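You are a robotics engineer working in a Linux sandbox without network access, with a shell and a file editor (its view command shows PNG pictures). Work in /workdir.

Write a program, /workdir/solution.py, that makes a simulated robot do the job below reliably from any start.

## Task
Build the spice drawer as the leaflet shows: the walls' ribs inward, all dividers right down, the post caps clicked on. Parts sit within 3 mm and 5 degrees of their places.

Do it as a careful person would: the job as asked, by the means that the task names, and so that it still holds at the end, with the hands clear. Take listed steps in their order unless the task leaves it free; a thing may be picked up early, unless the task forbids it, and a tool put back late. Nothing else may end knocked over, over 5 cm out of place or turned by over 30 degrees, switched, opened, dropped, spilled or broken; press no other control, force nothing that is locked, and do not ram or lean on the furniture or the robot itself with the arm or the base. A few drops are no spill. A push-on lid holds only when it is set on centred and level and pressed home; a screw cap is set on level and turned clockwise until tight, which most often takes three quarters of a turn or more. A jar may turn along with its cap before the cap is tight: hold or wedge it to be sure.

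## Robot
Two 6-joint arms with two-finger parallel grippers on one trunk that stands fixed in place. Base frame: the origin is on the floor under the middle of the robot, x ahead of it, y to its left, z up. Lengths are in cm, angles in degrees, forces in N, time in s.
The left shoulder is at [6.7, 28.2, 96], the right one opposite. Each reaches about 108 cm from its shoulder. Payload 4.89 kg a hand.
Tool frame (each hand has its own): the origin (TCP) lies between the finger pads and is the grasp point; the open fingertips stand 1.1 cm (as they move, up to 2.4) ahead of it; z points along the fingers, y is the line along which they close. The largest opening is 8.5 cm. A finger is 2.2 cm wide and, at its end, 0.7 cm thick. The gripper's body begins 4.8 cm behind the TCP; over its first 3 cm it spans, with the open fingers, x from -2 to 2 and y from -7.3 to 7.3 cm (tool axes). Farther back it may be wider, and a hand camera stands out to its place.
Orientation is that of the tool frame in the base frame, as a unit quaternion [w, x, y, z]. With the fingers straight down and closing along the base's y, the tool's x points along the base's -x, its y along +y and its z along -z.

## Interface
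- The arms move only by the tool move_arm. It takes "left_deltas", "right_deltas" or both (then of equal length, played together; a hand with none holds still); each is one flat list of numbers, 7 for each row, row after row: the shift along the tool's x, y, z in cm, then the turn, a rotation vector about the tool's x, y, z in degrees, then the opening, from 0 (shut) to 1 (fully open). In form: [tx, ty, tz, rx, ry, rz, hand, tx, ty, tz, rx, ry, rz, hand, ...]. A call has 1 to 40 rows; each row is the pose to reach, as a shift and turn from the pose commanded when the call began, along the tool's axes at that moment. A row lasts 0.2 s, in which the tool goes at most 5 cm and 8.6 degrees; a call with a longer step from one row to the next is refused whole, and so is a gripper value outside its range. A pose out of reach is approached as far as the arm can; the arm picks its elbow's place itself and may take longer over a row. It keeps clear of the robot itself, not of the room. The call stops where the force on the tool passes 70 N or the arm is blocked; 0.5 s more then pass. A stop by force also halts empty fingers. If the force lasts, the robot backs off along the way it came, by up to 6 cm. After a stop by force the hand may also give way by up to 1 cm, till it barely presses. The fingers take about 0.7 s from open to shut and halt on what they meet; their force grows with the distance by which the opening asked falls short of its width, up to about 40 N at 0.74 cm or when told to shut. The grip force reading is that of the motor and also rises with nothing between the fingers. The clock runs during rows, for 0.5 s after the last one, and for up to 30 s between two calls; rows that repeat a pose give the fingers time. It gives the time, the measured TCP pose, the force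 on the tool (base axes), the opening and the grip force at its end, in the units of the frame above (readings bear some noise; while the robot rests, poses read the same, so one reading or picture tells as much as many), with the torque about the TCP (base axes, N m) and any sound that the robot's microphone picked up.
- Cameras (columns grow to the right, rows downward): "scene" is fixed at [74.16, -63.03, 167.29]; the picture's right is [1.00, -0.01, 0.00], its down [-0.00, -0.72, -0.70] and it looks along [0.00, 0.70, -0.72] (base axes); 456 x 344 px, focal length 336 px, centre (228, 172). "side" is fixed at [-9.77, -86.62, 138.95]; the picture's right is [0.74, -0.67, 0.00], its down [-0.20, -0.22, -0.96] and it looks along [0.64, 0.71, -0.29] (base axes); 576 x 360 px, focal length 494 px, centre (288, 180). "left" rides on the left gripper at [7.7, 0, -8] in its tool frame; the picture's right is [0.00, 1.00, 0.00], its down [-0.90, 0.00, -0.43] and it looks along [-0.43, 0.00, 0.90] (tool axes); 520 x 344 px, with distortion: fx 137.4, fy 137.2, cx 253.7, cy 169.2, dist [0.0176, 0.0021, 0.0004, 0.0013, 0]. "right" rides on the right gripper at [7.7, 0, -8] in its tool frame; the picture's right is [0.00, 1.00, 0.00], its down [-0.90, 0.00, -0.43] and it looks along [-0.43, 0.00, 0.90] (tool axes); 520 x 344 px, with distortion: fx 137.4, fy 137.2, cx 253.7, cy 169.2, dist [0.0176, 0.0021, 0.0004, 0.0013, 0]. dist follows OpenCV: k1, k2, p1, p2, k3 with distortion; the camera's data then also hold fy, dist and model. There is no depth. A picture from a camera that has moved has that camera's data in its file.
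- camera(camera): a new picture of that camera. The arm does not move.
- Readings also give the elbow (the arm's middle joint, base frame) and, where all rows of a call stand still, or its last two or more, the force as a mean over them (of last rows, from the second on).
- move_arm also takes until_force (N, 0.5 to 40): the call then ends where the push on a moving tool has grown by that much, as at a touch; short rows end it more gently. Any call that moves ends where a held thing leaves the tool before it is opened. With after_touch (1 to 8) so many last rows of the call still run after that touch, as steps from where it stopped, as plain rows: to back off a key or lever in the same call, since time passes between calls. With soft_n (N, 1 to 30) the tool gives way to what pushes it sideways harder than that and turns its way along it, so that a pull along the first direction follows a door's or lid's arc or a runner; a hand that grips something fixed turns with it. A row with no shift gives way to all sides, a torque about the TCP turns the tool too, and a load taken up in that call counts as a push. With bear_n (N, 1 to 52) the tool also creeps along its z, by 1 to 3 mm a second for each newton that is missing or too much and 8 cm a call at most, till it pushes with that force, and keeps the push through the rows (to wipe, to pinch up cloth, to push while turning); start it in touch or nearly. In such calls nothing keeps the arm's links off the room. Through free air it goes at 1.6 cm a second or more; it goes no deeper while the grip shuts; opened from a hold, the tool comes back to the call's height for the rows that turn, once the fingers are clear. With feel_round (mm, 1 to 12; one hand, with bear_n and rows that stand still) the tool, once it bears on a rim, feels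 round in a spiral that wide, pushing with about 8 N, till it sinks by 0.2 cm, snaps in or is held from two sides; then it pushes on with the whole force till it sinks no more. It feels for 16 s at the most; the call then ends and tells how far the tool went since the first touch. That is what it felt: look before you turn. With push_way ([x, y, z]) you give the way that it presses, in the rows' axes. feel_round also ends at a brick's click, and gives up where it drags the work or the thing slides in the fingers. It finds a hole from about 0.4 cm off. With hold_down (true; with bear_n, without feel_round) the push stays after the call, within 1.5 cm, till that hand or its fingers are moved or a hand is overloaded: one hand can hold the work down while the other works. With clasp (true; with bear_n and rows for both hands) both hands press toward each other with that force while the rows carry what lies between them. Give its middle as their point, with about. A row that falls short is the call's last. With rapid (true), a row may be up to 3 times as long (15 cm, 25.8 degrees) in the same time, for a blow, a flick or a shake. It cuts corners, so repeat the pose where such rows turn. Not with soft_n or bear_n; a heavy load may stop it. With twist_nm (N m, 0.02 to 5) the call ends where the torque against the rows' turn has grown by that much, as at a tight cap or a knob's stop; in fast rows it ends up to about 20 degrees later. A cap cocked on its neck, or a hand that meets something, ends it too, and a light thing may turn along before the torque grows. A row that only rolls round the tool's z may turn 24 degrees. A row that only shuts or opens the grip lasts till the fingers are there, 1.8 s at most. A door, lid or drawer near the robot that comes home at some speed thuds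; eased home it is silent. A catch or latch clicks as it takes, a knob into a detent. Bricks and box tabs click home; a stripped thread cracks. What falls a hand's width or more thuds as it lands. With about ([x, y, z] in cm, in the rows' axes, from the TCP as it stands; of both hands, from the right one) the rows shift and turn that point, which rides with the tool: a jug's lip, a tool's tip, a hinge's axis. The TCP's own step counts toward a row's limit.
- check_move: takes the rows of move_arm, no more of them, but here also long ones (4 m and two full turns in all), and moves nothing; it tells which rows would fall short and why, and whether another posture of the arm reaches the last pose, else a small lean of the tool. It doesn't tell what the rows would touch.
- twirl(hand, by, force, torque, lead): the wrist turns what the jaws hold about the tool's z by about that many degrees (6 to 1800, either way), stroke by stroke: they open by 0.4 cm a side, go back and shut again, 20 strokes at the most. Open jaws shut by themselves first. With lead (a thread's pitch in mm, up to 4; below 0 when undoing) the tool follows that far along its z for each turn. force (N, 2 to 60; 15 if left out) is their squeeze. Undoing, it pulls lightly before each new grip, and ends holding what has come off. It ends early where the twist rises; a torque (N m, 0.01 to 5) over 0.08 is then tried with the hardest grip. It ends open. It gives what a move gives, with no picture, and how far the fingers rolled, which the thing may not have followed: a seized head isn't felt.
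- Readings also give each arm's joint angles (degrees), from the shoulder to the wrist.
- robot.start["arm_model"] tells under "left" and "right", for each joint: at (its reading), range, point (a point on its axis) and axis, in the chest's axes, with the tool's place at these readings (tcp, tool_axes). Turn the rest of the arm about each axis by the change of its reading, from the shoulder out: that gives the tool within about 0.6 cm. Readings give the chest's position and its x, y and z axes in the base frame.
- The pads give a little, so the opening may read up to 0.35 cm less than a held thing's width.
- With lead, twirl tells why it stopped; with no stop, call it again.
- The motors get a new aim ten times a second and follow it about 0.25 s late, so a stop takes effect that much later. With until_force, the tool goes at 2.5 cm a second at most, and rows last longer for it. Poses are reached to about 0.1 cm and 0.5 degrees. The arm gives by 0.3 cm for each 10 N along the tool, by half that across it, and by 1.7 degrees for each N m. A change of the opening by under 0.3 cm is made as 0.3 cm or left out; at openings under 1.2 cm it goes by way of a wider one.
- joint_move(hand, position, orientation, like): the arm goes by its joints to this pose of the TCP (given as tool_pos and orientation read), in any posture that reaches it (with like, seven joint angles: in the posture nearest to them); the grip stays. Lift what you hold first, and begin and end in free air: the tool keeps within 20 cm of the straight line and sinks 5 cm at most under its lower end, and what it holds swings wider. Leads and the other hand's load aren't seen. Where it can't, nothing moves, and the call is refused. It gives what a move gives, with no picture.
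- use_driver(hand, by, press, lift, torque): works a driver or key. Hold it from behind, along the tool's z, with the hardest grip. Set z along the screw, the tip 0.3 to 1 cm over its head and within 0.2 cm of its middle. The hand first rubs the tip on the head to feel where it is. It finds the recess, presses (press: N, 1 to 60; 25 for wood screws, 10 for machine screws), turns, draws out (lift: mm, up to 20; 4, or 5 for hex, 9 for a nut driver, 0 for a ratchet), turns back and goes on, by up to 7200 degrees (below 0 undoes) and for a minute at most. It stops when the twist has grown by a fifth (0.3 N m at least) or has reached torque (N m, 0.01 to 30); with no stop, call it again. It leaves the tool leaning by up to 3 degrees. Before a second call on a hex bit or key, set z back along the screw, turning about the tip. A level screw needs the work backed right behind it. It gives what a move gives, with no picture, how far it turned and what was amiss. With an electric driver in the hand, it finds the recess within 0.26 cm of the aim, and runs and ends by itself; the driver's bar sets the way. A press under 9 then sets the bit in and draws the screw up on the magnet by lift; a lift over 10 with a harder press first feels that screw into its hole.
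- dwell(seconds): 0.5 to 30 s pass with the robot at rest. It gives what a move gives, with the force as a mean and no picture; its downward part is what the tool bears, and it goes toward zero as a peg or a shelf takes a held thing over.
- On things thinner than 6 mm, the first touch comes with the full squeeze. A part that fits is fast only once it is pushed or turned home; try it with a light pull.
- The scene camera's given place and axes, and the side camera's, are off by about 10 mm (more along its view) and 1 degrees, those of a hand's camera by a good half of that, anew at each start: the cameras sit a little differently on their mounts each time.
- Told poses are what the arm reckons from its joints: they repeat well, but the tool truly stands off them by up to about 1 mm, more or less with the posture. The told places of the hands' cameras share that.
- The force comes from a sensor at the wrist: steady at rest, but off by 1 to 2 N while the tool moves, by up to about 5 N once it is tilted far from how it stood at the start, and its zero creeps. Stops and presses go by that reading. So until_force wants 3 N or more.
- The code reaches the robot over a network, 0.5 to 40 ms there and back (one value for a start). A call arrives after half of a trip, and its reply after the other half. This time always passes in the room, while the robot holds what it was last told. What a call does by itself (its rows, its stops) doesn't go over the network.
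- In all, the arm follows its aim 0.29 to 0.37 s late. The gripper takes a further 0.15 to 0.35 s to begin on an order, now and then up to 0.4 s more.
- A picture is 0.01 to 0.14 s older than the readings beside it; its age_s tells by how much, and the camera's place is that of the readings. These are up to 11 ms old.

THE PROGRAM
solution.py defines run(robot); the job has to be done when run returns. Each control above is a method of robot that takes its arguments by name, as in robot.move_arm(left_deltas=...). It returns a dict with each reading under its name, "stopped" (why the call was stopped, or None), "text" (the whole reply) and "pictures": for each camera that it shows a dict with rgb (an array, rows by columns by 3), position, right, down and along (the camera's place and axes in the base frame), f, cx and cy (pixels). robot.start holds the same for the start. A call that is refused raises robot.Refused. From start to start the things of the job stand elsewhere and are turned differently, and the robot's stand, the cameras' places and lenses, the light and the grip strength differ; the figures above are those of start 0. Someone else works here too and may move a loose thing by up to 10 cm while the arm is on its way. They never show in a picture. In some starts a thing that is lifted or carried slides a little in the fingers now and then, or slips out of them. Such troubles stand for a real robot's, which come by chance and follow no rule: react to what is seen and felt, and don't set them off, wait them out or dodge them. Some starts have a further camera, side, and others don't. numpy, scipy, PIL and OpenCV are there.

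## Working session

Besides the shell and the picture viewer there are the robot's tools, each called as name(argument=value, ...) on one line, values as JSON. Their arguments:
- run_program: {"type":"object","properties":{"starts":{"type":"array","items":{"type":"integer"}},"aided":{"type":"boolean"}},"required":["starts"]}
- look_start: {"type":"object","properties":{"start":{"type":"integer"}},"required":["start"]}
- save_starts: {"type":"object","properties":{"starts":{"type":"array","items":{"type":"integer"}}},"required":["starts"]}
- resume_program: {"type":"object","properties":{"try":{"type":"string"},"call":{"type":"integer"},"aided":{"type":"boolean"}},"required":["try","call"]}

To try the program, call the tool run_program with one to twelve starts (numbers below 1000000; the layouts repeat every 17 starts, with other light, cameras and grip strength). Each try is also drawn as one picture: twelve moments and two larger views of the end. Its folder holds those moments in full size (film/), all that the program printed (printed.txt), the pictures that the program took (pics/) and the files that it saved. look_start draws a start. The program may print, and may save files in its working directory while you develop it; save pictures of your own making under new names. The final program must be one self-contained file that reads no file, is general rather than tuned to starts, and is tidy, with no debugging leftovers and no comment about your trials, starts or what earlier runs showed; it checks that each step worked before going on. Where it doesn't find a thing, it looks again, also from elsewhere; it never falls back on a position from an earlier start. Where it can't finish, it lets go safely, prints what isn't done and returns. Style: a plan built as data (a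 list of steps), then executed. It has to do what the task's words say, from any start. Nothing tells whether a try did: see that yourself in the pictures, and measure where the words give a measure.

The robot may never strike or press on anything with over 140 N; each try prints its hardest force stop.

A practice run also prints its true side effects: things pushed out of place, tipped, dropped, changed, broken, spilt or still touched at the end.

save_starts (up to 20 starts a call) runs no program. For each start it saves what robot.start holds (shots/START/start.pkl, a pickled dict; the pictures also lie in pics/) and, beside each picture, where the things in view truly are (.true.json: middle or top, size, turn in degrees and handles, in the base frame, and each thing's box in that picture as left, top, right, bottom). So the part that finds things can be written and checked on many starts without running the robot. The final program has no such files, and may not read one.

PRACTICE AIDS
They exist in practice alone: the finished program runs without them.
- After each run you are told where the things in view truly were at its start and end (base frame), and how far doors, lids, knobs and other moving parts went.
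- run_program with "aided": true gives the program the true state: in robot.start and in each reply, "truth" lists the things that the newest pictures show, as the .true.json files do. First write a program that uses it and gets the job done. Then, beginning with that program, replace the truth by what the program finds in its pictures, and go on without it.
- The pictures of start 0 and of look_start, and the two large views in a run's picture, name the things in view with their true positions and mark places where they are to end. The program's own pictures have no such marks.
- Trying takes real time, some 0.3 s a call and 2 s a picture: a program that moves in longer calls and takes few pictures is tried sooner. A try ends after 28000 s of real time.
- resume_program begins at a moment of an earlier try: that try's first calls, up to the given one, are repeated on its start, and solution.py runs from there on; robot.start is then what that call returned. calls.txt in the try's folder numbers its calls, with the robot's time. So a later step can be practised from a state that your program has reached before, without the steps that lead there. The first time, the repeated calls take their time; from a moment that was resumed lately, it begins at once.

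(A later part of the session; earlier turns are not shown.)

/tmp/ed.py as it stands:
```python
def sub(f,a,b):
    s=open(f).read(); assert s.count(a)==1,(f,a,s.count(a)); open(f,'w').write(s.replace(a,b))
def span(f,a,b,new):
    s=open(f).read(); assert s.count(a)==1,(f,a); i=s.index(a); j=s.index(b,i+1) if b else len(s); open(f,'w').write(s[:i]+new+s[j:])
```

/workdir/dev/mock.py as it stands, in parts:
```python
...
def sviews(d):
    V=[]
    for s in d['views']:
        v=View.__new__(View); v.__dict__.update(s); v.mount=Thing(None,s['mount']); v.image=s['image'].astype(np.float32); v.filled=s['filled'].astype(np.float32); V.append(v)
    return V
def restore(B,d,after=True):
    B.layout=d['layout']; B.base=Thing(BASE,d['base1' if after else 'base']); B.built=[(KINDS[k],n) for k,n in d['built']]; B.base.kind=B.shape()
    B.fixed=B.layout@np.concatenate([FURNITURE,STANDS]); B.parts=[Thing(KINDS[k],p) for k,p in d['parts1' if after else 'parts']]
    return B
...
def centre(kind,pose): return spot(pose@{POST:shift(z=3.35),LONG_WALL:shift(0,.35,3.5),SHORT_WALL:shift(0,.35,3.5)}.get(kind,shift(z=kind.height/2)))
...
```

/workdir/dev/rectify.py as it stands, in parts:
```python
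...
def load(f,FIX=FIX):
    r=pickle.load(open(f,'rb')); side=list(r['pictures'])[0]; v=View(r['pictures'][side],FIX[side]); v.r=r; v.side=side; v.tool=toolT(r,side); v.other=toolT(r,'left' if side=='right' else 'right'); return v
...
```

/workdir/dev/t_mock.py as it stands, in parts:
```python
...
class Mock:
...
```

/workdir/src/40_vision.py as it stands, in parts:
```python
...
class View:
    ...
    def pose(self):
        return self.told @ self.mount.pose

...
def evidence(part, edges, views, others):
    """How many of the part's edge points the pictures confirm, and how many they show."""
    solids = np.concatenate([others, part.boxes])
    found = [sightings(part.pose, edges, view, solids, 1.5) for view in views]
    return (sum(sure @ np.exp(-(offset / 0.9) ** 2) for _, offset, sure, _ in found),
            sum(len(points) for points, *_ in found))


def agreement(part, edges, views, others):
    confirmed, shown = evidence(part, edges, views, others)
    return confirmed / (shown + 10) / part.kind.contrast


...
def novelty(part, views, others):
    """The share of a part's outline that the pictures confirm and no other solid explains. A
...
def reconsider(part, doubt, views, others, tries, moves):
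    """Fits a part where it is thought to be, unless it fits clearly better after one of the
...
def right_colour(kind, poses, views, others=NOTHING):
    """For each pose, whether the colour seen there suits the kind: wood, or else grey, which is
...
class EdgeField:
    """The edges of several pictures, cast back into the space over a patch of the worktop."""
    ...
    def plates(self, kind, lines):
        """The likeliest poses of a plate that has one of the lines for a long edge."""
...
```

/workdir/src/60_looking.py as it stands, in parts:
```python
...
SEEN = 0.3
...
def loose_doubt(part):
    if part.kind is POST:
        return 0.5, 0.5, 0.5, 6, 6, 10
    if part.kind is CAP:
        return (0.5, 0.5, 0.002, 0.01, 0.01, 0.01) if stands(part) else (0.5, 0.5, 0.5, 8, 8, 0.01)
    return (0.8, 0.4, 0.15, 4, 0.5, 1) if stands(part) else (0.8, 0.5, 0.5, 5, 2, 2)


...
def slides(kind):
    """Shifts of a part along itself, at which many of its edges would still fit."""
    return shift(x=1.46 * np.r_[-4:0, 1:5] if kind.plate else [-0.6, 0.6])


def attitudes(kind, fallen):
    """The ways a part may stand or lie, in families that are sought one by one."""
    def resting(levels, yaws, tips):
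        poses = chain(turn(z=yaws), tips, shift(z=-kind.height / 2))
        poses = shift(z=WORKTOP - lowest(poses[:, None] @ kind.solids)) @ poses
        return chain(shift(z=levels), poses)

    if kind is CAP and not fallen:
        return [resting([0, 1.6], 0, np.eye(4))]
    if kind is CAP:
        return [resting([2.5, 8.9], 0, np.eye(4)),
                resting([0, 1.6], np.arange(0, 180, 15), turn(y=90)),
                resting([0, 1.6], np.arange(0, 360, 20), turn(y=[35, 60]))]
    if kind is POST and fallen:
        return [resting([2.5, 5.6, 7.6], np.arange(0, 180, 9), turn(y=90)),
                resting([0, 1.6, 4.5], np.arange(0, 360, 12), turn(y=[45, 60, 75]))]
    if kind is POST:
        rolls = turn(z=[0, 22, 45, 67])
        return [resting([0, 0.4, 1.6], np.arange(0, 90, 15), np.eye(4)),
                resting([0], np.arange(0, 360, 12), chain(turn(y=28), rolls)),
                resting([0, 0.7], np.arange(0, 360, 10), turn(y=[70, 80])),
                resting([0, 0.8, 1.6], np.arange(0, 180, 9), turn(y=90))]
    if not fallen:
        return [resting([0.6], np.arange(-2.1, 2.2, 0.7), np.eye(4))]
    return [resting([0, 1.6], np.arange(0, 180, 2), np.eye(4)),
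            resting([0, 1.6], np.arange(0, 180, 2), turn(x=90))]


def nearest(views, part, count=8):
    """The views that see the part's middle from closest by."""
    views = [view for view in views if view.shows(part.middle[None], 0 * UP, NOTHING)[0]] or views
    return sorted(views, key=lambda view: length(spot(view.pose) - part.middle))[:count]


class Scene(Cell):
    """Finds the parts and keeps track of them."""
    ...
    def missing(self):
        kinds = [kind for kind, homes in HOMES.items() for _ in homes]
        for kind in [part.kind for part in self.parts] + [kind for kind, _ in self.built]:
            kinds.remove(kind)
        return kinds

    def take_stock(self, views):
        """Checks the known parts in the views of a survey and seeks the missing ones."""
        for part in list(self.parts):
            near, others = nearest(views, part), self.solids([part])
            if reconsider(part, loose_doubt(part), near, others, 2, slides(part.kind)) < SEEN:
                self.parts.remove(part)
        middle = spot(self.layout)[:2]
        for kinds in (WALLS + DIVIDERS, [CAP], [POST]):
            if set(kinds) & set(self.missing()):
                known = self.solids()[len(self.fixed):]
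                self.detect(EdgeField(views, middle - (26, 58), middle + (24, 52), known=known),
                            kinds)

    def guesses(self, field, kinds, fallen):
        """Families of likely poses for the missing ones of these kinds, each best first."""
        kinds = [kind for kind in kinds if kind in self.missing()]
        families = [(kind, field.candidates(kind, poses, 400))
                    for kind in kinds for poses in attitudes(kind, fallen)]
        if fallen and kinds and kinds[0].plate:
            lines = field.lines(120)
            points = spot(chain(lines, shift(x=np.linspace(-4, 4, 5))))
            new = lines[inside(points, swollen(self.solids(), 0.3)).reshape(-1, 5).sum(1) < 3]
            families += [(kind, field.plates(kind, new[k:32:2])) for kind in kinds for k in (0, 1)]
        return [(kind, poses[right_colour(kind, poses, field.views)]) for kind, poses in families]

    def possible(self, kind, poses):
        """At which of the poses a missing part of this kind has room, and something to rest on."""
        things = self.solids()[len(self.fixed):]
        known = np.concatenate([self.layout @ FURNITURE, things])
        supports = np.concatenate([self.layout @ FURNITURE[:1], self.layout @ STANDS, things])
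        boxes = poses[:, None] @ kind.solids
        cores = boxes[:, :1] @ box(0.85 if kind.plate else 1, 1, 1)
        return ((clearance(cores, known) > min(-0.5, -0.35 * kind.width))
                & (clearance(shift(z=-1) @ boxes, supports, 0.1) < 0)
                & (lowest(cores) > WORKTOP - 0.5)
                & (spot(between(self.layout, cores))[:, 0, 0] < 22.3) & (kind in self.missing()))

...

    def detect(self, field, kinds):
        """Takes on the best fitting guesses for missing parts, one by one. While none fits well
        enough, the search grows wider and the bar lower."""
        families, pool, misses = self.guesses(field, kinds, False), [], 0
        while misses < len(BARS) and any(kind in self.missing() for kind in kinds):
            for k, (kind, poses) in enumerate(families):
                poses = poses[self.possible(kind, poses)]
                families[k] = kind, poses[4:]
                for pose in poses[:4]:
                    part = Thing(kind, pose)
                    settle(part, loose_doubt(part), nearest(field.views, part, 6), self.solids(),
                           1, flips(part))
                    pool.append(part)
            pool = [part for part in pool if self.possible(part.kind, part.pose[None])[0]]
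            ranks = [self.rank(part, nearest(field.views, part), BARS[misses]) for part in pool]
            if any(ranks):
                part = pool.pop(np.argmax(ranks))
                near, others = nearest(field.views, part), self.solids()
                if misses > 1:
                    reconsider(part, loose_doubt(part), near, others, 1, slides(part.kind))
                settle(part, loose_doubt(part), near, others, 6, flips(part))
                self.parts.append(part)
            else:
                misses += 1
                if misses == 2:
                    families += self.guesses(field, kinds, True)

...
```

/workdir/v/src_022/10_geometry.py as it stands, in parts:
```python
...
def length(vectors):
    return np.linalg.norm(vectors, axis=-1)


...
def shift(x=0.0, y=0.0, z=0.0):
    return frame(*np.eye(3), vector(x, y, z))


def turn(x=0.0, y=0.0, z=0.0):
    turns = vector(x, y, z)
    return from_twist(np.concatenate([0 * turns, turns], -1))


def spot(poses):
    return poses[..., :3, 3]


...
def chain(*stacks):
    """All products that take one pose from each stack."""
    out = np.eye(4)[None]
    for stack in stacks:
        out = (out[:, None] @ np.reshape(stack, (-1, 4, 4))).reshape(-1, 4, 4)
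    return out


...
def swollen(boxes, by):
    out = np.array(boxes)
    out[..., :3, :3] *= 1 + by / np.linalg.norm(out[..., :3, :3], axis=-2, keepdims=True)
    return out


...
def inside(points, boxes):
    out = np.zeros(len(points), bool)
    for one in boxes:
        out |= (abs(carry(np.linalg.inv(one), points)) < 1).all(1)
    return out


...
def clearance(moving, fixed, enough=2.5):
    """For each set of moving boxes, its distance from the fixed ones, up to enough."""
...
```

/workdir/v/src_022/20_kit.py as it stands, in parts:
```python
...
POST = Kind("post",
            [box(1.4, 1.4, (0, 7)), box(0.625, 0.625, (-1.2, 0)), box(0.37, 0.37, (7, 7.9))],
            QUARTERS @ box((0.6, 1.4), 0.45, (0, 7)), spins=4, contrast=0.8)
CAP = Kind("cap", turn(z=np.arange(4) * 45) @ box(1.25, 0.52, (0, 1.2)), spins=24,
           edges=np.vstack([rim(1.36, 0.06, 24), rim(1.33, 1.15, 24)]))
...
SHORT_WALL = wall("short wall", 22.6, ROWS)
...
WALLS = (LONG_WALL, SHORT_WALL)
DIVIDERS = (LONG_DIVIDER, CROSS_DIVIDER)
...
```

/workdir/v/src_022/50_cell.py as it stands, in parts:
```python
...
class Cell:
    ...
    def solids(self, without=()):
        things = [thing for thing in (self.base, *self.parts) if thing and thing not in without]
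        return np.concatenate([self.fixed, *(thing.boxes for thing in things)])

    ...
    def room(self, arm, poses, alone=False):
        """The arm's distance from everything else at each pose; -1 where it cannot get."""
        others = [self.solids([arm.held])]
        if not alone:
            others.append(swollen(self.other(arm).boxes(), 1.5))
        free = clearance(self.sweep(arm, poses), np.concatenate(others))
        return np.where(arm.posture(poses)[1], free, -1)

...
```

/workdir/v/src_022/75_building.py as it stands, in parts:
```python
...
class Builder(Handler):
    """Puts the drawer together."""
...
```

```bash
cd /workdir; cat dev/x_log.py dev/x_drop.py dev/t_sv.py dev/mock.py dev/cases.py dev/both.sh /tmp/res.sh /tmp/brief.sh /tmp/ed.py dev/x_res.py; ls v runs | head -150
```

```text
import sys, time, pickle, functools, traceback
np.set_printoptions(precision=2, suppress=True, linewidth=200)
_T0 = time.time(); _S = {'clock': 0, 'n': 0, 'depth': 0, 'pics': 0, 'truth': None, 'B': None}
_LOG = open('log.txt', 'w')
def _log(*a):
    print(f"[{_S['clock']:6.1f} c{_S['n']}]" + ' ' * _S['depth'], *a, flush=True, file=_LOG)
    if a[0] in ('!!', 'STOP', 'END real') and _S.setdefault('said', 0) < 0 or a[0] == 'END real': _S['said'] += 1; print(f"c{_S['n']}", *[str(x)[:110] for x in a])
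def _move(r, k): return r.move_arm(**k)
class _Spy:
    def __init__(s, r): s.r, s.start, s.Refused = r, r.start, r.Refused
    def move_arm(s, **k):
        _S['n'] += 1; o = _move(s.r, k); _S['clock'] = o['clock']
        h = [l for l in o['text'].split('\n') if 'heard' in l]
        if h: _log('SOUND', h)
        if o['stopped'] and 'as much as was asked' not in o['stopped']: _log('STOP', o['stopped'], [o[a + '_tool_pos'] for a in ('left', 'right') if a + '_deltas' in k])
        return o
    def camera(s, **k):
        _S['n'] += 1; o = s.r.camera(**k); _S['pics'] += 1; _S['truth'] = o.get('truth'); return o
def _f(x):
    if isinstance(x, Arm): return x.name
    if isinstance(x, Thing): return f"{x.kind.name}@{spot(x.pose)}"
    if isinstance(x, Kind): return x.name
    if isinstance(x, np.ndarray) and x.shape == (4, 4): return str(spot(x))
    if isinstance(x, (list, tuple)): return '[' + ','.join(map(_f, x)) + ']' if len(x) < 5 else f'<{len(x)}>'
    if isinstance(x, View): return 'v'
    if isinstance(x, Grasps): return 'G'
    if isinstance(x, np.ndarray) and x.ndim > 1: return 'A'
    if isinstance(x, float): return f'{x:.2f}'
    return str(x)
def _wrap(cls, name, after=None):
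    fn = getattr(cls, name)
    @functools.wraps(fn)
    def w(self, *a, **k):
        _log(name, *map(_f, a)); _S['depth'] += 1
        try:
            o = fn(self, *a, **k)
            if after: after(self, o, *a)
            return o
        except Trouble as e:
            if not getattr(e, 'said', 0): e.said = 1; _log('!!', type(e).__name__, e)
            raise
        finally: _S['depth'] -= 1
    setattr(cls, name, w)
def _tilt(T): return f"{np.degrees(np.arccos(-T[2,2])):.0f}"
def _after_scheme(s, o, part, place):
    if not o[1]: return _log('-> no grasp')
    G = o[1]; T = G.tools[o[2]] @ shift(z=fingertip(G.width))
    _log('->', o[0].name, 'set', RESCUES[part.kind].index(G), f'x{T[0,3]:.1f} z{T[2,3]:.1f} t{np.degrees(np.arctan2(-T[0,2],-T[2,2])):.0f}', 'rest', _f(o[3]))
_measure = Handler.measure
def _vd(views): return [dict(told=v.told, mount=v.mount.pose, arms=v.arms, lens=v.lens, image=v.image.clip(0, 255).round().astype(np.uint8), filled=v.filled.astype(np.uint8), faint=v.faint) for v in views]
def _meas(s, part, doubt, views, *a):
    p0, b0 = part.pose, s.base.pose
    dump = dict(views=_vd(views),
                kind=part.kind.name, pose=p0, base=b0, built=[(k.name, n) for k, n in s.built], others=s.solids([part, s.base]), doubt=doubt, truth=_S['truth'])
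    try: return _measure(s, part, doubt, views, *a)
    finally:
        dump.update(pose1=part.pose, base1=s.base.pose); pickle.dump(dump, open(f"m{_S['n']:04d}.pkl", 'wb'))
        _log('measure', len(views), 'part', to_twist(between(p0, part.pose)), 'base', to_twist(between(b0, s.base.pose))[[0, 1, 5]],
             f'q {quality(part, views, s.solids([part])):.2f} {quality(s.base, views, s.solids([s.base])):.2f}', 'rel', to_twist(between(s.base.pose, part.pose))[:3])
Handler.measure = _meas
_locate = Handler.locate
def _loc(s, part, views):
    p0 = part.pose
    try: _locate(s, part, views)
    finally: _log('locate', to_twist(between(p0, part.pose)), f'q {quality(part, views, s.solids([part])):.2f}', np.array(evidence(part, part.kind.outline, views[-1:], s.solids([part]))))
Handler.locate = _loc
_grip = Arm.grip
def _gr(s, o):
    _grip(s, o)
    if o == 0: _log('gap', s.gap, s.reply[s.name + '_finger_force'], 'F', s.reply[s.name + '_wrist_force'])
Arm.grip = _gr
_press = Arm.press
def _pr(s, f):
    z = s.pose[2, 3]; o = _press(s, f); _log('press', f, f'sank {z - o[2, 3]:.2f}'); return o
Arm.press = _pr
_wipe = Arm.wipe
def _wi(s, way, f):
    p = spot(s.pose); _wipe(s, way, f); _log('wipe', s.name, way, 'went', spot(s.pose) - p, 'tilt', _tilt(s.pose), 'F', s.reply[s.name + '_wrist_force'])
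Arm.wipe = _wi
_feel = Arm.feel
def _fe(s, goal, force, pace=0.1):
    o = _feel(s, goal, force, pace)
    if 'pitch' in _S and s.held: _S['pitch'].append(s.pitch)
    if s.reply['stopped'] or o > 0.45: _log(f'feel {force} left {o:.2f}', 'F', s.reply[s.name + '_wrist_force'], 'T', s.reply[s.name + '_ft_torque'], 'miss', spot(s.pose) - spot(goal))
    return o
Arm.feel = _fe
for _n in 'get_bearings stage_caps install slide take leave hover insert let_go free_hands put_aside review hand_over recover tamp drag move_aside'.split():
    if hasattr(Builder, _n): _wrap([c for c in Builder.__mro__ if _n in c.__dict__][0], _n)
_wrap(Handler, 'scheme', _after_scheme)
_wrap(Handler, 'meeting', lambda s, o, *a: _log('meet at', spot(o[0]), o[0][:3, 2], 'tool', spot(o[1]), o[1][:3, 2]))
_wrap(Handler, 'inspect', lambda s, o, arm, part, *a: _log('inspected', to_twist(between(s.layout, part.pose)).round(1), 'up', part.pose[2, :3]))
_lower = Builder.lower
def _lo(s, arm, tool, height):
    _S['pitch'] = []; o = _lower(s, arm, tool, height); _log('lower', f'{height:.1f}', 'pitch', np.array(_S.pop('pitch')), '->', o and np.array(o)); return o
Builder.lower = _lo
_stock = Scene.take_stock
def _st(s, views):
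    dump = dict(views=_vd(views), parts=[(p.kind.name, p.pose) for p in s.parts], base=s.base.pose, layout=s.layout, built=[(k.name, n) for k, n in s.built], truth=_S['truth'],
                sought=s.sought and (s.sought.kind.name, s.sought.pose))
    try: _stock(s, views)
    finally:
        dump.update(parts1=[(p.kind.name, p.pose) for p in s.parts], base1=s.base.pose, missing=[k.name for k in s.missing()])
        pickle.dump(dump, open(f"s{_S['n']:04d}.pkl", 'wb'))
Scene.take_stock = _st
_astray = Builder.astray
def _as(s, *a):
    o = _astray(s, *a)
    if sys._getframe(1).f_code.co_name == 'confirm': _log('astray', np.array(o))
    if sys._getframe(1).f_code.co_name == 'review':
        L = sys._getframe(1).f_locals; _log('built', L['kind'].name.replace(' ', '_'), L['number'], np.array([L['mark'], *o]))
    return o
Builder.astray = _as
_wrap(Scene, 'take_stock', lambda s, o, *a: _log('stock', [k.name for k in s.missing()], [(p.kind.name, to_twist(between(s.layout, p.pose)).round(1).tolist()) for p in s.parts[::-1]]))
PLAN = [(w, getattr(Builder, a.__name__), *d) for w, a, *d in PLAN]
_run = run
def run(robot):
    try: _run(_Spy(robot))
    finally: _log('END real', round(time.time() - _T0), 'pics', _S['pics'])
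_DROP = dict(rng=None, left=None, arm=None, done=set())
_P = {CAP: 0.1, POST: 0.22, LONG_WALL: 0.3, SHORT_WALL: 0.3, LONG_DIVIDER: 0.33, CROSS_DIVIDER: 0.28}
_seize0 = Handler.seize
def _seize(s, arm, part, *a):
    _seize0(s, arm, part, *a)
    if _DROP['rng'] is None: _DROP['rng'] = np.random.default_rng(int(abs(s.layout[:2, 3]).sum() * 1e5) % 99991)
    rng = _DROP['rng']; key = (part.kind.name, len(s.built))
    if key not in _DROP['done'] and rng.random() < _P[part.kind]:
        _DROP.update(left=int(rng.uniform(4, 20) if rng.random() < 0.85 else rng.uniform(20, 32)), arm=arm)
    _DROP['done'].add(key)
Handler.seize = _seize
def _move(r, k):
    arm = _DROP['arm']; name = arm and arm.name + '_deltas'
    if name in k and _DROP['left'] is not None:
        rows = np.reshape(k[name], (-1, 7)); at = _DROP['left']
        if not arm.held: _DROP['left'] = None
        elif at >= len(rows): _DROP['left'] -= len(rows)
        else:
            _DROP['left'] = None
            rows = np.vstack([rows, rows[-1:], rows[-1:]])[:at + 3][:40]; rows[at:, 6] = min((arm.gap + (1.6 if arm.held.kind is POST else 0.7)) / 8.5, 1)
            o = dict(r.move_arm(**{name: rows.ravel().tolist()})); o['stopped'] = 'DROP: the held thing left the tool'
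            return o
    return r.move_arm(**k)
_attempt = Builder.attempt
def _att(s, action, *details):
    stuck, n = 0, 0
    while True:
        mark = (len(s.built), len(_DROP['done']))
        try:
            if n: s.recover(stray=stuck > 0)
            return action(s, *details)
        except Trouble:
            n += 1; stuck = stuck + 1 if mark == (len(s.built), len(_DROP['done'])) else 0
            if stuck > 2: raise
Builder.attempt = _att
# re-run take_stock on survey dumps: python t_sv.py part-index nparts pattern...
exec(open('/workdir/dev/mock.py').read()); exec(open('/workdir/dev/cases.py').read())
fs=[f'/workdir/runs/{c}.pkl' for c in CASES] if sys.argv[2]=='cases' else sorted(f for p in sys.argv[2:] for f in glob.glob(f'/workdir/runs/{p}.pkl'))
for f in fs[int(sys.argv[1])::2]:
    d=pickle.load(open(f,'rb')); V=sviews(d); B=restore(Builder(Mock(0)),d,False); B.base.pose=d['base1']; old=list(B.parts)
    t=time.time(); B.take_stock(V); out=[]
    for p in B.parts:
        T=[np.array(x['centre']) for x in d['truth'] if x['name']==NAMES.get(p.kind.name,p.kind.name)]
        e=length(np.array(T)-centre(p.kind,p.pose)).min()
        if p.kind is CAP and e>.5: e=-min([length(spot(q)-spot(p.pose)) for k,q in d['parts1'] if k=='cap'],default=9)
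        if abs(e)>.45 or (p not in old and old): out.append(f"{p.kind.name}:{e:.1f}/q{quality(p,nearest(V,p),B.solids([p])):.2f},{novelty(p,nearest(V,p),B.solids([p])):.2f}/up{p.pose[2,2]:.2f}")
    print(f[14:-4],round(time.time()-t),'missing',[k.name for k in B.missing()],*out,flush=True)
exec(open('/workdir/dev/load.py').read()); exec(open('/workdir/dev/surv.py').read())
import traceback
_src=open('/workdir/dev/t_mock.py').read()
exec(_src[_src.index('class Mock'):_src.index('for arg in')])
def sviews(d):
    V=[]
    for s in d['views']:
        v=View.__new__(View); v.__dict__.update(s); v.mount=Thing(None,s['mount']); v.image=s['image'].astype(np.float32); v.filled=s['filled'].astype(np.float32); V.append(v)
    return V
def restore(B,d,after=True):
    B.layout=d['layout']; B.base=Thing(BASE,d['base1' if after else 'base']); B.built=[(KINDS[k],n) for k,n in d['built']]; B.base.kind=B.shape()
    B.fixed=B.layout@np.concatenate([FURNITURE,STANDS]); B.parts=[Thing(KINDS[k],p) for k,p in d['parts1' if after else 'parts']]
    return B
def mock_from(f,seed=0):
    d=pickle.load(open(f,'rb')); B=MB(Mock(0)); B.random=np.random.default_rng(seed); B.notes=[]; B.counts={}; B.rt=0
    restore(B,d)
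    for a in B.arms: B.park(a); B.shoot(a)
    return B,d
NAMES={'post':'corner post','cap':'post cap'}
def centre(kind,pose): return spot(pose@{POST:shift(z=3.35),LONG_WALL:shift(0,.35,3.5),SHORT_WALL:shift(0,.35,3.5)}.get(kind,shift(z=kind.height/2)))
def loose_truth(d,kinds):
    """true things that are neither built nor known before the survey"""
    out=[]
    for t in d['truth'] or []:
        for k in kinds:
            if t['name']==NAMES.get(k.name,k.name):
                c=np.array(t['centre'])
                known=[centre(k,d['base1']@HOMES[k][n]) for kk,n in d['built'] if kk==k.name]+[centre(k,p) for kk,p in d['parts'] if kk==k.name]
                if not known or length(np.array(known)-c).min()>1: out.append((k,c,t))
    return out
CASES=['014_start'+f for f in '0/s0303 0/s0363 0/s0501 0/s0543 1/s0359 1/s0399 11/s0426 11/s0464 12/s0530 12/s0568 13/s0343 2/s0379 2/s0469 2/s0665 2/s0742 7/s0847 9/s0384 9/s0432 4/s0317 13/s0440'.split()]+['015_start108/s0761','015_start110/s0372','015_start103/s0383']
CASES+=['017_start'+f for f in '122/s0242 122/s0343 122/s0427 121/s0239 121/s0319 123/s0310 118/s1102 119/s0426 120/s0403'.split()]+['020_start122/s0092','020_start122/s0050']
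CASES+=['023_start128/s0046','023_start128/s0125','023_start127/s0394','023_start127/s0569','017_start123/s0046']
#!/bin/bash
export OMP_NUM_THREADS=1 OPENBLAS_NUM_THREADS=1; cd /workdir; s=$1; shift; python $s 0 "$@" > /tmp/o0 2>&1 & python $s 1 "$@" > /tmp/o1 2>&1; wait; cat /tmp/o0 /tmp/o1 | sort
#!/bin/bash
cd /workdir; echo "$@" > v/resume.txt; python - "$@" <<'Q'
import sys,pickle,base64,zlib
d=pickle.load(open(f'/workdir/runs/{sys.argv[1]}.pkl','rb')); d['views']=[dict(mount=d['views'][k]['mount']) for k in (0,-1)]; d['truth']=None
s=open('/workdir/dev/x_res.py').read()
s=s.replace("name, first, count = open('/workdir/v/resume.txt').read().split(); d = pickle.load(open(f'/workdir/runs/{name}.pkl', 'rb'))",f"first, count = {sys.argv[2]}, {sys.argv[3]}; d = pickle.loads({pickle.dumps(d)!r})")
open('/tmp/x_res.py','w').write(s)
Q
./build.sh dev/x_log.py /tmp/x_res.py
#!/bin/bash
grep -v "built \|stock \[\|locate\|inspect \|scheme \|gap \|hover\|let_go\|free_hands\|review\|take_stock\|meet\|press\|astray" $1/log.txt | sed -E 's/<<run.*//; s/^\[ *[0-9.]+ (c[0-9]+)\]/\1/; s/ +/ /g; s/ T \[.*//' | cut -c1-120
def sub(f,a,b):
    s=open(f).read(); assert s.count(a)==1,(f,a,s.count(a)); open(f,'w').write(s.replace(a,b))
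def span(f,a,b,new):
    s=open(f).read(); assert s.count(a)==1,(f,a); i=s.index(a); j=s.index(b,i+1) if b else len(s); open(f,'w').write(s[:i]+new+s[j:])
# resume harness: restores the builder from a survey dump (v/resume.txt: dump, first plan step, number of steps)
def run(robot):
    name, first, count = open('/workdir/v/resume.txt').read().split(); d = pickle.load(open(f'/workdir/runs/{name}.pkl', 'rb')); K = {k.name: k for k in HOMES}
    spy = _Spy(robot); B = Builder(spy)
    B.layout = d['layout']; B.base = Thing(BASE, d['base1']); B.built = [(K[k], n) for k, n in d['built']]; B.base.kind = B.shape(); B.due = list(B.built)
    B.fixed = B.layout @ np.concatenate([FURNITURE, STANDS]); B.parts = [Thing(K[k], p) for k, p in d['parts1']]
    for a, v in zip(B.arms, (d['views'][0], d['views'][-1])): a.mount.pose = v['mount']; B.shoot(a)
    try:
        for _, action, *details in PLAN[int(first):int(first) + int(count)]: B.attempt(action, *details, tries=3)
    except Trouble as e: print('FAILED', e)
    _log('END real', round(time.time() - _T0))
runs:
002_start3
003_start0
004_start0
006_start0
007_start0
008_start0
009_start1
009_start3
009_start4
010_start11
010_start12
010_start13
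010_start14
010_start15
010_start16
010_start2
010_start7
010_start8
010_start9
011_start0
011_start2
011_start3
011_start7
012_start0
012_start1
012_start12
012_start13
012_start14
012_start2
012_start7
012_start9
013_start13
014_start0
014_start1
014_start11
014_start12
014_start13
014_start16
014_start2
014_start3
014_start4
014_start7
014_start8
014_start9
015_start100
015_start101
015_start102
015_start103
015_start104
015_start105
015_start106
015_start107
015_start108
015_start109
015_start110
015_start111
016_start112
016_start113
016_start114
016_start115
016_start116
016_start117
017_start118
017_start119
017_start120
017_start121
017_start122
017_start123
017_start124
017_start125
018_start119
019_start121
020_start122
021_start123
022_start126
022_start127
023_start127
023_start128
023_start129
023_start130
024_start131
024_start132
024_start133
024_start134
024_start135
024_start136

v:
a.png
b.png
cal.pkl
cand0.pkl
cand1.pkl
feat0.pkl
feat1.pkl
featall.pkl
left.png
o1.txt
o2.txt
parts1.pkl
parts11.pkl
parts12.pkl
parts13.pkl
parts14.pkl
parts15.pkl
parts16.pkl
parts2.pkl
parts3.pkl
parts4.pkl
parts7.pkl
parts8.pkl
parts9.pkl
plates1.pkl
plates11.pkl
plates12.pkl
plates13.pkl
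plates14.pkl
plates15.pkl
plates16.pkl
plates2.pkl
plates3.pkl
plates4.pkl
plates7.pkl
plates8.pkl
plates9.pkl
pool
resume.txt
right.png
src_012
src_015
src_016
src_022
stock1.pkl
stock11.pkl
stock12.pkl
stock13.pkl
stock14.pkl
stock15.pkl
stock16.pkl
stock2.pkl
stock3.pkl
stock4.pkl
stock7.pkl
stock8.pkl
stock9.pkl
survey.pkl
```

```bash
cd /workdir; cp -r src v/src_024; cat > /tmp/e1.py <<'E'
exec(open('/tmp/ed.py').read())
f='src/60_looking.py'
span(f,'    def take_stock(self, views):','    def guesses(','''    def take_stock(self, views):
        """Checks the known parts in the views of a survey and seeks the missing ones."""
        doubted = []
        for part in list(self.parts):
            near, others, former = nearest(views, part), self.solids([part]), copy.copy(part)
            if reconsider(part, loose_doubt(part), near, others, 2, slides(part.kind)) < SEEN:
                self.parts.remove(part)
                doubted.append(former)
        middle = spot(self.layout)[:2]
        for kinds in (WALLS + DIVIDERS, [CAP], [POST]):
            if set(kinds) & set(self.missing()):
                known = self.solids()[len(self.fixed):]
                self.detect(EdgeField(views, middle - (26, 58), middle + (24, 52), known=known),
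                            kinds, doubted)

    def reinstate(self, doubted, views):
        """Takes back the doubted parts that turn out to have been merely covered."""
        for part in doubted:
            confirmed, shown = evidence(part, part.kind.edges, nearest(views, part), self.solids())
            if confirmed >= SEEN * shown and self.possible(part.kind, part.pose[None])[0]:
                self.parts.append(part)

''')
sub(f,'''        """At which of the poses a missing part of this kind has room, and something to rest on."""''','''        """At which of the poses a missing part of this kind has room. A small one also needs
        something known to rest on."""''')
sub(f,'''                & (clearance(shift(z=-1) @ boxes, supports, 0.1) < 0)
''','''                & ((clearance(shift(z=-1) @ boxes, supports, 0.1) < 0) | kind.plate)
''')
sub(f,'def detect(self, field, kinds):','def detect(self, field, kinds, doubted):')
sub(f,'''                self.parts.append(part)
            else:
                misses += 1
''','''                self.parts.append(part)
                self.reinstate(doubted, field.views)
            else:
                misses += 1
''')
E
python /tmp/e1.py; ./build.sh dev/x_log.py; cat dev/load.py; ls runs/024_start131/s*.pkl; time dev/both.sh dev/t_sv.py '024_start131/s05*' '024_start131/s06*' '024_start131/s07*'
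```

```text
2108 solution.py
import glob,sys,pickle,time,json
import numpy as np
from PIL import Image
np.set_printoptions(precision=2,suppress=True,linewidth=170)
for _f in sorted(glob.glob('/workdir/src/*.py')): exec(compile(open(_f).read(),_f,'exec'))
runs/024_start131/s0044.pkl
runs/024_start131/s0159.pkl
runs/024_start131/s0306.pkl
runs/024_start131/s0348.pkl
runs/024_start131/s0525.pkl
runs/024_start131/s0571.pkl
runs/024_start131/s0646.pkl
runs/024_start131/s0686.pkl
runs/024_start131/s0726.pkl
024_start131/s0525 50 missing [] cross divider:23.3/q0.52,0.39/up0.48 short wall:20.9/q0.35,0.30/up0.99
024_start131/s0571 41 missing ['short wall'] cross divider:6.3/q0.42,0.33/up0.85
024_start131/s0646 40 missing [] cross divider:6.3/q0.37,0.33/up0.85 cross divider:30.2/q0.40,0.36/up-0.03 short wall:20.4/q0.40,0.35/up0.99
024_start131/s0686 34 missing [] cross divider:0.6/q0.62,0.49/up0.99 cross divider:6.4/q0.37,0.04/up0.93 cross divider:32.6/q0.55,0.32/up0.14 short wall:0.1/q0.64,0.34/up-0.01
024_start131/s0726 21 missing [] cross divider:1.0/q0.51,0.42/up0.97 cross divider:6.7/q0.43,0.05/up0.96 cross divider:31.7/q0.65,0.31/up0.20 short wall:0.1/q0.65,0.36/up-0.00
real	1m52.123s
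user	2m58.591s
sys	0m6.756s
```

```bash
cd /workdir; cat dev/t_pic.py; export OMP_NUM_THREADS=1 OPENBLAS_NUM_THREADS=1; python dev/t_pic.py 024_start131/s0525 83.7 -16.4 97.4; python - <<'E'
import pickle,numpy as np
np.set_printoptions(precision=1,suppress=True)
d=pickle.load(open('runs/024_start131/s0525.pkl','rb'))
print(d['layout'][:3,3],d['base1'][:3,3],d['built'])
for k,p in d['parts']: print('before',k,p[:3,3],p[:3,2])
for k,p in d['parts1']: print('after',k,p[:3,3],p[:3,2])
for t in d['truth']: print(t['name'],t['centre'])
E
```

```text
# crop the 3 nearest survey views round a point: t_pic.py dump x y z ...
exec(open('/workdir/dev/mock.py').read())
ims=[]
A=sys.argv[1:]
for k in range(0,len(A),4):
    d=pickle.load(open(f'/workdir/runs/{A[k]}.pkl','rb')); V=sviews(d); c=np.array(A[k+1:k+4],float); B=restore(Builder(Mock(0)),d)
    t=Thing(CAP,shift(*c)); ps=[p for p in B.parts if length(p.middle-c)<3]
    for p in ps: print(A[k],p.kind.name,p.middle,'up',p.pose[2,:3],'low',lowest(p.boxes).round(2))
    for v in nearest(V,t,4): ims.append(overlay(v,ps if len(ims)%2 else [],B.solids(ps),2,c,75))
sheet(ims,4)
[82.4 13.  92.6] [72.7 13.  92.5] [('post', 2), ('post', 0), ('post', 1), ('post', 3), ('long wall', 0), ('long wall', 1)]
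before long divider [89.4 38.  91.5] [0. 0. 1.]
before long divider [89.4 34.5 91.4] [ 0. -0.  1.]
before long divider [89.4 41.7 91.5] [ 0. -0.  1.]
before cross divider [ 89.3 -19.3  91.7] [0. 0. 1.]
before cross divider [89.3 -8.5 91.6] [-0.  0.  1.]
before cross divider [ 89.5 -12.1  91.6] [-0.  0.  1.]
before short wall [ 89.3 -22.9  91.6] [-0.  0.  1.]
before cross divider [ 89.5 -16.3  91.6] [0. 0. 1.]
before cap [67.6 18.  92.7] [-0.  0.  1.]
before cap [67.6  8.  92.7] [-0.  0.  1.]
before cap [75.9 54.3 91. ] [ 0. -0.  1.]
before cap [ 72.2 -33.4  91. ] [ 0. -0.  1.]
after long divider [89.4 38.1 91.4] [ 0. -0.  1.]
after long divider [89.4 34.5 91.4] [0. 0. 1.]
after long divider [89.4 41.7 91.4] [ 0. -0.  1.]
after cross divider [ 89.3 -19.3  91.7] [-0.  0.  1.]
after cross divider [89.3 -8.5 91.6] [ 0. -0.  1.]
after cross divider [ 89.5 -12.   91.7] [ 0. -0.  1.]
after short wall [ 89.3 -22.8  91.6] [-0.  -0.1  1. ]
after cap [68.1 17.9 92.7] [-0.  0.  1.]
after cap [68.1  8.  92.7] [-0.  0.  1.]
after cap [75.9 54.2 91. ] [ 0. -0.  1.]
after cap [ 72.2 -33.4  91. ] [ 0. -0.  1.]
after cross divider [83.2 -9.7 93.6] [ 0.  -0.6  0.8]
after short wall [ 63.5 -10.7  92.3] [ 0.1 -0.   1. ]
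corner post [60.7, 27.9, 95.9]
corner post [60.6, -2.0, 95.9]
corner post [84.7, 27.9, 95.9]
corner post [84.6, -2.1, 95.9]
long wall [84.2, 12.9, 96.1]
short wall [89.3, -23.6, 95.0]
long wall [60.9, 13.0, 96.1]
short wall [83.7, -16.4, 97.4]
long divider [89.3, 34.5, 94.1]
long divider [89.3, 38.1, 94.1]
long divider [89.3, 41.7, 94.1]
cross divider [89.3, -8.5, 94.1]
cross divider [89.4, -12.0, 94.1]
cross divider [89.4, -15.8, 94.1]
cross divider [89.3, -19.3, 94.1]
post cap [75.8, 54.3, 91.6]
```

View /workdir/v/a.png

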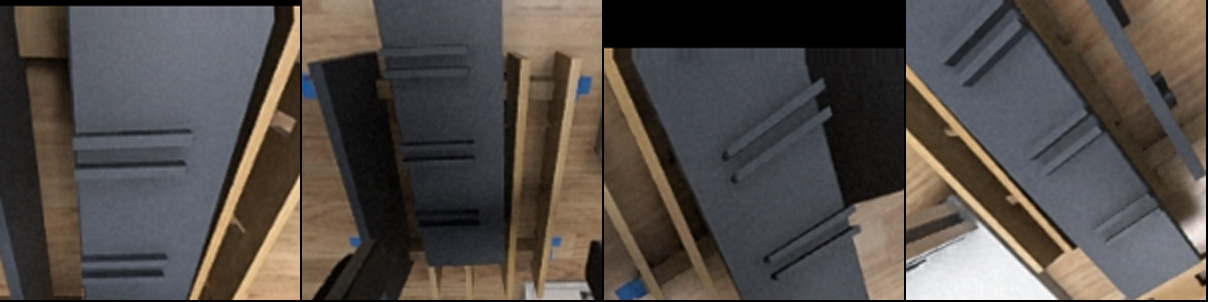

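```bash
cd /workdir; export OMP_NUM_THREADS=1 OPENBLAS_NUM_THREADS=1; cat > dev/t_tmp.py <<'E'
exec(open('/workdir/dev/mock.py').read())
name=sys.argv[1]; c=np.array(sys.argv[2:5],float)
d=pickle.load(open(f'/workdir/runs/{name}.pkl','rb')); V=sviews(d); B=restore(Builder(Mock(0)),d,False); B.base.pose=d['base1']
_rank=Scene.rank
def rank(s,part,views,bar):
    r=_rank(s,part,views,bar); e=length(centre(part.kind,part.pose)-c)
    if r or e<2.5: print('  ',bar,part.kind.name,centre(part.kind,part.pose).round(1),part.pose[2,:3].round(1),f'nov {novelty(part,views,s.solids()):.2f} ag {agreement(part,part.kind.edges,views,s.solids()):.2f} col',right_colour(part.kind,part.pose[None],views,s.solids()),round(r,2))
    return r
Scene.rank=rank
_g=Scene.guesses
def g(s,field,kinds,fallen):
    o=_g(s,field,kinds,fallen)
    for k,poses in o:
        e=np.array([length(centre(k,p)-c) for p in poses]); i=np.nonzero(e<3)[0]
        print('family',fallen,k.name,len(poses),[(j,e[j].round(1),poses[j][2,:3].round(1),s.possible(k,poses[j][None])[0]) for j in i[:4]])
    return o
Scene.guesses=g
B.take_stock(V)
E
python dev/t_tmp.py 024_start131/s0525 83.7 -16.4 97.4 > /tmp/a0 & python dev/t_tmp.py 024_start131/s0571 83.7 -16.4 97.4 > /tmp/a1; wait; cut -c1-260 /tmp/a0 | head -60; echo; cut -c1-260 /tmp/a1 | head -50
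```

```text
family False short wall 152 []
family False cross divider 256 []
family True short wall 92 [(np.int64(40), np.float64(3.0), array([0., 0., 1.]), np.False_)]
family True short wall 113 []
family True cross divider 278 []
family True cross divider 314 []
family True short wall 9 []
family True short wall 8 []
family True cross divider 9 []
family True cross divider 13 []
   0.33 cross divider [ 83.3 -11.2  95.6] [ 0.  -0.6  0.8] nov 0.34 ag 0.31 col [ True] 3.12
   0.33 cross divider [95.9 14.  97.9] [0.4 0.8 0.5] nov 0.34 ag 0.43 col [ True] 3.66
   0.33 cross divider [98.5 10.1 93.4] [-0.   0.1  1. ] nov 0.34 ag 0.24 col [ True] 2.79
   0.33 cross divider [98.7  8.1 93.3] [0.  0.1 1. ] nov 0.34 ag 0.24 col [ True] 2.82
   0.3 short wall [ 63.5 -16.2  95.7] [ 0.  -0.1  1. ] nov 0.30 ag 0.30 col [ True] 2.85
   0.3 short wall [ 63.5 -20.1  95.6] [ 0.  -0.1  1. ] nov 0.31 ag 0.30 col [ True] 2.9
   0.3 short wall [ 63.5 -11.   95.7] [-0.  -0.1  1. ] nov 0.33 ag 0.32 col [ True] 3.08

family False short wall 139 [(np.int64(39), np.float64(2.8), array([0., 0., 1.]), np.True_)]
family True short wall 136 []
family True short wall 108 []
family True short wall 7 []
family True short wall 11 []
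```

```bash
cd /workdir; export OMP_NUM_THREADS=1 OPENBLAS_NUM_THREADS=1; cat > dev/t_tmp.py <<'E'
exec(open('/workdir/dev/mock.py').read())
name=sys.argv[1]; c=np.array(sys.argv[2:5],float)
d=pickle.load(open(f'/workdir/runs/{name}.pkl','rb')); V=sviews(d); B=restore(Builder(Mock(0)),d,False); B.base.pose=d['base1']
print([t for t in d['truth'] if length(np.array(t['centre'])-c)<1])
class Done(Exception): pass
def g(s,field,kinds,fallen):
    lines=field.lines(120)
    points = spot(chain(lines, shift(x=np.linspace(-4, 4, 5))))
    ok=inside(points, swollen(s.solids(), 0.3)).reshape(-1, 5).sum(1) < 3
    idx=np.cumsum(ok)-1
    for k,l in enumerate(lines):
        if abs(l[2,3]-c[2])<1.5 and abs(l[1,3]-c[1])<5 and abs(l[0,3]-c[0])<12:
            p=field.plates(SHORT_WALL,l[None])[0]
            print(k,ok[k],idx[k],spot(l).round(1),l[:3,0].round(2),'->',centre(SHORT_WALL,p).round(1),p[2,:3].round(1),right_colour(SHORT_WALL,p[None],V))
    print([ (k,spot(l).round(0).tolist()) for k,l in enumerate(lines[ok][:40])])
    raise Done
Scene.guesses=g
try: B.take_stock(V)
except Done: pass
E
python dev/t_tmp.py 024_start131/s0525 83.7 -16.4 97.4 > /tmp/a0 & python dev/t_tmp.py 024_start131/s0571 83.7 -16.4 97.4 > /tmp/a1; wait; cut -c1-1200 /tmp/a0 | head -60; echo; cut -c1-1200 /tmp/a1 | head -50
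```

```text
[{'name': 'short wall', 'centre': [83.7, -16.4, 97.4], 'size': [22.6, 1.5, 7.0], 'yaw': -178.0, 'tilt': 90, 'foot_top_z': [96.6, 98.1]}]
8 True 1 [ 84.4 -12.9  97.4] [ 1.    0.03 -0.01] -> [ 84.  -10.8  94.6] [ 0.  -0.6  0.8] [False]
10 False 1 [ 89.2 -12.   96.7] [ 1.    0.01 -0.02] -> [84.3 -9.8 94.1] [ 0.  -0.6  0.8] [False]
38 True 5 [ 84.3 -17.6  97.9] [-0.1   0.99  0.11] -> [ 81.6 -24.   95.9] [-0.1 -1.   0.2] [ True]
42 True 8 [ 90.8 -17.3  96.9] [ 0.04 -1.    0.  ] -> [ 87.6 -24.   97.6] [0.  1.  0.2] [ True]
44 True 9 [ 83.5 -17.8  97.1] [ 0.04 -1.    0.01] -> [ 84.  -11.2  93.6] [-0.  -0.2  1. ] [ True]
45 True 10 [ 89.8 -17.5  96.6] [ 0.06 -1.   -0.02] -> [ 86.8 -24.   97.5] [-0.   1.   0.1] [ True]
47 True 11 [ 72.3 -16.4  97.1] [ 0.04 -1.    0.03] -> [ 71.4 -20.4  93.8] [-0.   0.3  1. ] [ True]
50 True 13 [ 78.7 -18.5  96.6] [ 0.03 -1.   -0.05] -> [ 75.4 -23.7  96.1] [0.1 1.  0.1] [ True]
56 True 16 [ 84.3 -17.5  96.6] [ 0.04 -1.    0.01] -> [ 81.2 -24.3  98. ] [0.  1.  0.2] [ True]
61 True 20 [ 90.2 -17.2  96.9] [ 0.04 -1.    0.01] -> [ 87.1 -24.   98. ] [0.  1.  0.1] [ True]
63 True 22 [ 77.8 -16.6  96.2] [-0.02  1.   -0.04] -> [ 74.8 -24.5  94.9] [ 0.  -1.   0.3] [ True]
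80 True 35 [ 83.5 -18.1  96. ] [-0.04  1.   -0.04] -> [ 80.3 -21.9  95.1] [ 0.  -1.   0.3] [ True]
83 True 36 [ 74.9 -20.1  97.4] [ 1.    0.03 -0.03] -> [ 83.5 -16.4  96.4] [ 0. -1.  0.] [ True]
100 True 46 [ 88.8 -17.1  97.3] [-0.07  1.    0.05] -> [87.2 -8.1 94.3] [-0.  -0.5  0.9] [False]
[(0, [84.0, 60.0, 91.0]), (1, [84.0, -13.0, 97.0]), (2, [84.0, 9.0, 100.0]), (3, [105.0, 24.0, 94.0]), (4, [97.0, 14.0, 105.0]), (5, [84.0, -18.0, 98.0]), (6, [90.0, 23.0, 97.0]), (7, [84.0, -33.0, 99.0]), (8, [91.0, -17.0, 97.0]), (9, [83.0, -18.0, 97.0]), (10, [90.0, -17.0, 97.0]), (11, [72.0, -16.0, 97.0]), (12, [88.0, -30.0, 108.0]), (13, [79.0, -19.0, 97.0]), (14, [88.0, -22.0, 106.0]), (15, [92.0, -27.0, 99.0]), (16, [84.0, -18.0, 97.0]), (17, [98.0, 7.0, 103.0]), (18, [86.0, 16.0, 98.0]), (19, [90.0, 8.0, 103.0]), (20, [90.0, -17.0, 97.0]), (21, [86.0, -18.0, 92.0]), (22, [78.0, -17.0, 96.0]), (23, [73.0, -19.0, 104.0]), (24, [82.0, 15.0, 99.0]), (25, [91.0, -2.0, 105.0]), (26, [94.0, 19.0, 109.0]), (27, [79.0, -26.0, 101.0]), (28, [89.0, -6.0, 105.0]), (29, [97.0, -5.0, 99.0]), (30, [71.0, -12.0, 100.0]), (31, [76.0, -13.0, 101.0]), (32, [80.0, 25.0, 107.0]), (33, [89.0, 32.0, 104.0]), (34, [64.0, -34.0, 101.0]), (35, [84.0, -18.0, 96.0]), (36, [75.0, -20.0, 97.0]), (37, [85.0, 30.0, 98.0]), (38, [87.0, -19.0, 108.0]), (39, [89.0, 43.0, 92.0])]

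[{'name': 'short wall', 'centre': [83.7, -16.4, 97.4], 'size': [22.6, 1.5, 7.0], 'yaw': -178.0, 'tilt': 90, 'foot_top_z': [96.6, 98.1]}]
8 False 0 [ 84.2 -12.8  97.3] [1.   0.03 0.  ] -> [ 83.7 -16.3  97.2] [0. 1. 0.] [ True]
17 False 1 [ 91.5 -12.   96.7] [ 1.  0. -0.] -> [ 87.  -10.5  93.5] [ 0.  -0.4  0.9] [False]
36 True 7 [ 77.5 -17.7  96.8] [ 0.04 -1.    0.01] -> [ 74.  -19.3  96. ] [-0.   0.9  0.4] [ True]
42 True 10 [ 74.8 -20.1  97.3] [ 1.    0.03 -0.01] -> [ 81.6 -16.9  95.3] [ 0.  -0.9  0.4] [ True]
47 True 14 [ 78.7 -17.5  96.8] [-0.04  1.    0.01] -> [ 75.5 -24.3  96.2] [-0.  -1.   0.2] [ True]
52 True 17 [ 83.  -17.5  98.1] [-0.03  1.   -0.02] -> [ 86.6 -18.8  98.5] [0.  1.  0.1] [ True]
53 True 18 [ 72.4 -16.9  96.8] [-0.04  1.   -0.04] -> [ 69.3 -18.3  95.3] [ 0.  -1.   0.3] [False]
54 True 19 [ 84.1 -17.7  98.1] [-0.03  1.   -0.02] -> [ 80.4 -10.6  97.7] [-0.  -1.   0.1] [ True]
59 True 23 [ 78.3 -17.3  96.8] [ 0.04 -1.    0.04] -> [ 75.1 -25.5  96.5] [-0.   1.   0.2] [ True]
62 True 26 [ 83.  -17.4  97.4] [-0.04  1.   -0.  ] -> [86.1 -8.2 98.1] [-0.  1.  0.] [False]
63 True 27 [ 84.3 -16.2  96.9] [ 0.11 -0.97 -0.19] -> [ 85.3 -15.2  93.7] [ 0.2 -0.3  0.9] [ True]
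103 False 51 [ 74.6 -13.2  97.4] [-1.   -0.05  0.02] -> [ 82.4 -15.4  94.7] [-0.  -0.8  0.5] [ True]
104 True 52 [ 88.9 -17.   97.3] [ 0.01  1.   -0.05] -> [92.1 -7.9 95.2] [0.1 0.8 0.6] [False]
113 True 58 [ 78.4 -17.6  98. ] [-0.04  1.   -0.01] -> [74.8 -8.8 96.5] [ 0.  -1.   0.2] [False]
[(0, [104.0, 10.0, 92.0]), (1, [62.0, 12.0, 93.0]), (2, [84.0, 8.0, 100.0]), (3, [86.0, 40.0, 98.0]), (4, [81.0, 43.0, 97.0]), (5, [93.0, 17.0, 93.0]), (6, [83.0, -19.0, 109.0]), (7, [77.0, -18.0, 97.0]), (8, [100.0, -10.0, 99.0]), (9, [85.0, -4.0, 97.0]), (10, [75.0, -20.0, 97.0]), (11, [96.0, -26.0, 95.0]), (12, [85.0, 30.0, 96.0]), (13, [105.0, 24.0, 94.0]), (14, [79.0, -18.0, 97.0]), (15, [86.0, 2.0, 95.0]), (16, [87.0, 42.0, 97.0]), (17, [83.0, -17.0, 98.0]), (18, [72.0, -17.0, 97.0]), (19, [84.0, -18.0, 98.0]), (20, [92.0, -22.0, 94.0]), (21, [88.0, -10.0, 100.0]), (22, [80.0, 37.0, 100.0]), (23, [78.0, -17.0, 97.0]), (24, [83.0, 14.0, 102.0]), (25, [102.0, -0.0, 94.0]), (26, [83.0, -17.0, 97.0]), (27, [84.0, -16.0, 97.0]), (28, [101.0, 30.0, 104.0]), (29, [85.0, -22.0, 109.0]), (30, [87.0, 3.0, 104.0]), (31, [81.0, 40.0, 102.0]), (32, [89.0, 15.0, 101.0]), (33, [87.0, 27.0, 96.0]), (34, [85.0, 36.0, 96.0]), (35, [92.0, 19.0, 104.0]), (36, [100.0, -27.0, 94.0]), (37, [101.0, 18.0, 105.0]), (38, [87.0, -5.0, 107.0]), (39, [91.0, 36.0, 95.0])]
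```

```bash
cd /workdir; cat > /tmp/e1.py <<'E'
exec(open('/tmp/ed.py').read())
f='src/60_looking.py'
sub(f,'''            resting([0, 1.6], np.arange(0, 180, 2), turn(x=90))]
''','''            resting([0, 1.6], np.arange(0, 180, 2), turn(x=90)),
            resting([5.6, 6.6, 7.6, 8.6], np.arange(0, 180, 2), turn(x=90))]
''')
E
python /tmp/e1.py; time dev/both.sh dev/t_sv.py '024_start131/s05*' '024_start131/s06*' '024_start131/s07*'; python - <<'E'
import pickle,numpy as np
np.set_printoptions(precision=1,suppress=True)
for s in '0646','0686':
  d=pickle.load(open(f'/workdir/runs/024_start131/s{s}.pkl','rb'))
  for k,p in d['parts']: 
    if 'cross' in k or 'short' in k: print('before',k,p[:3,3],p[:3,2])
  for t in d['truth']:
    if 'cross' in t['name'] or 'short' in t['name']: print(t['name'],t['centre'],t.get('tilt'))
E
```

```text
024_start131/s0525 41 missing [] short wall:0.1/q0.60,0.45/up0.00 cross divider:23.3/q0.52,0.39/up0.48
024_start131/s0571 31 missing ['short wall'] cross divider:6.3/q0.42,0.33/up0.85
024_start131/s0646 43 missing [] cross divider:6.3/q0.38,0.03/up0.85 short wall:0.1/q0.65,0.36/up0.00 cross divider:30.2/q0.40,0.36/up-0.03
024_start131/s0686 33 missing [] cross divider:0.6/q0.62,0.49/up0.99 cross divider:6.4/q0.37,0.04/up0.93 cross divider:32.6/q0.55,0.32/up0.14 short wall:0.1/q0.64,0.34/up-0.01
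024_start131/s0726 26 missing [] cross divider:1.0/q0.51,0.42/up0.97 cross divider:6.7/q0.43,0.05/up0.96 cross divider:31.7/q0.65,0.31/up0.20 short wall:0.1/q0.65,0.36/up-0.00
before cross divider [ 89.1 -19.5  92.1] [0. 0. 1.]
before cross divider [89.3 -8.5 91.6] [0. 0. 1.]
before cross divider [ 89.5 -12.   91.6] [-0.   0.1  1. ]
before cross divider [83.2 -9.9 93.3] [ 0.  -0.5  0.8]
short wall [72.5, -1.7, 96.1] 0
short wall [83.7, -16.4, 97.4] 90
cross divider [89.3, -8.5, 94.1] 0
cross divider [89.4, -12.0, 94.1] 6
cross divider [89.4, -15.8, 94.1] 0
cross divider [89.3, -19.3, 94.1] 2
before cross divider [89.3 -8.5 91.6] [ 0. -0.  1.]
before cross divider [ 89.5 -12.1  91.6] [-0.   0.1  1. ]
before cross divider [ 83.2 -10.   93.3] [ 0.  -0.5  0.9]
before cross divider [99.3 20.3 90.3] [1.  0.  0.2]
short wall [72.5, -1.7, 96.1] 0
short wall [83.7, -16.4, 97.4] 90
cross divider [89.3, -8.5, 94.1] 0
cross divider [89.4, -12.0, 94.1] 6
cross divider [89.4, -15.8, 94.1] 0
cross divider [89.3, -19.3, 94.1] 2
real	1m50.614s
user	2m47.059s
sys	0m6.184s
```

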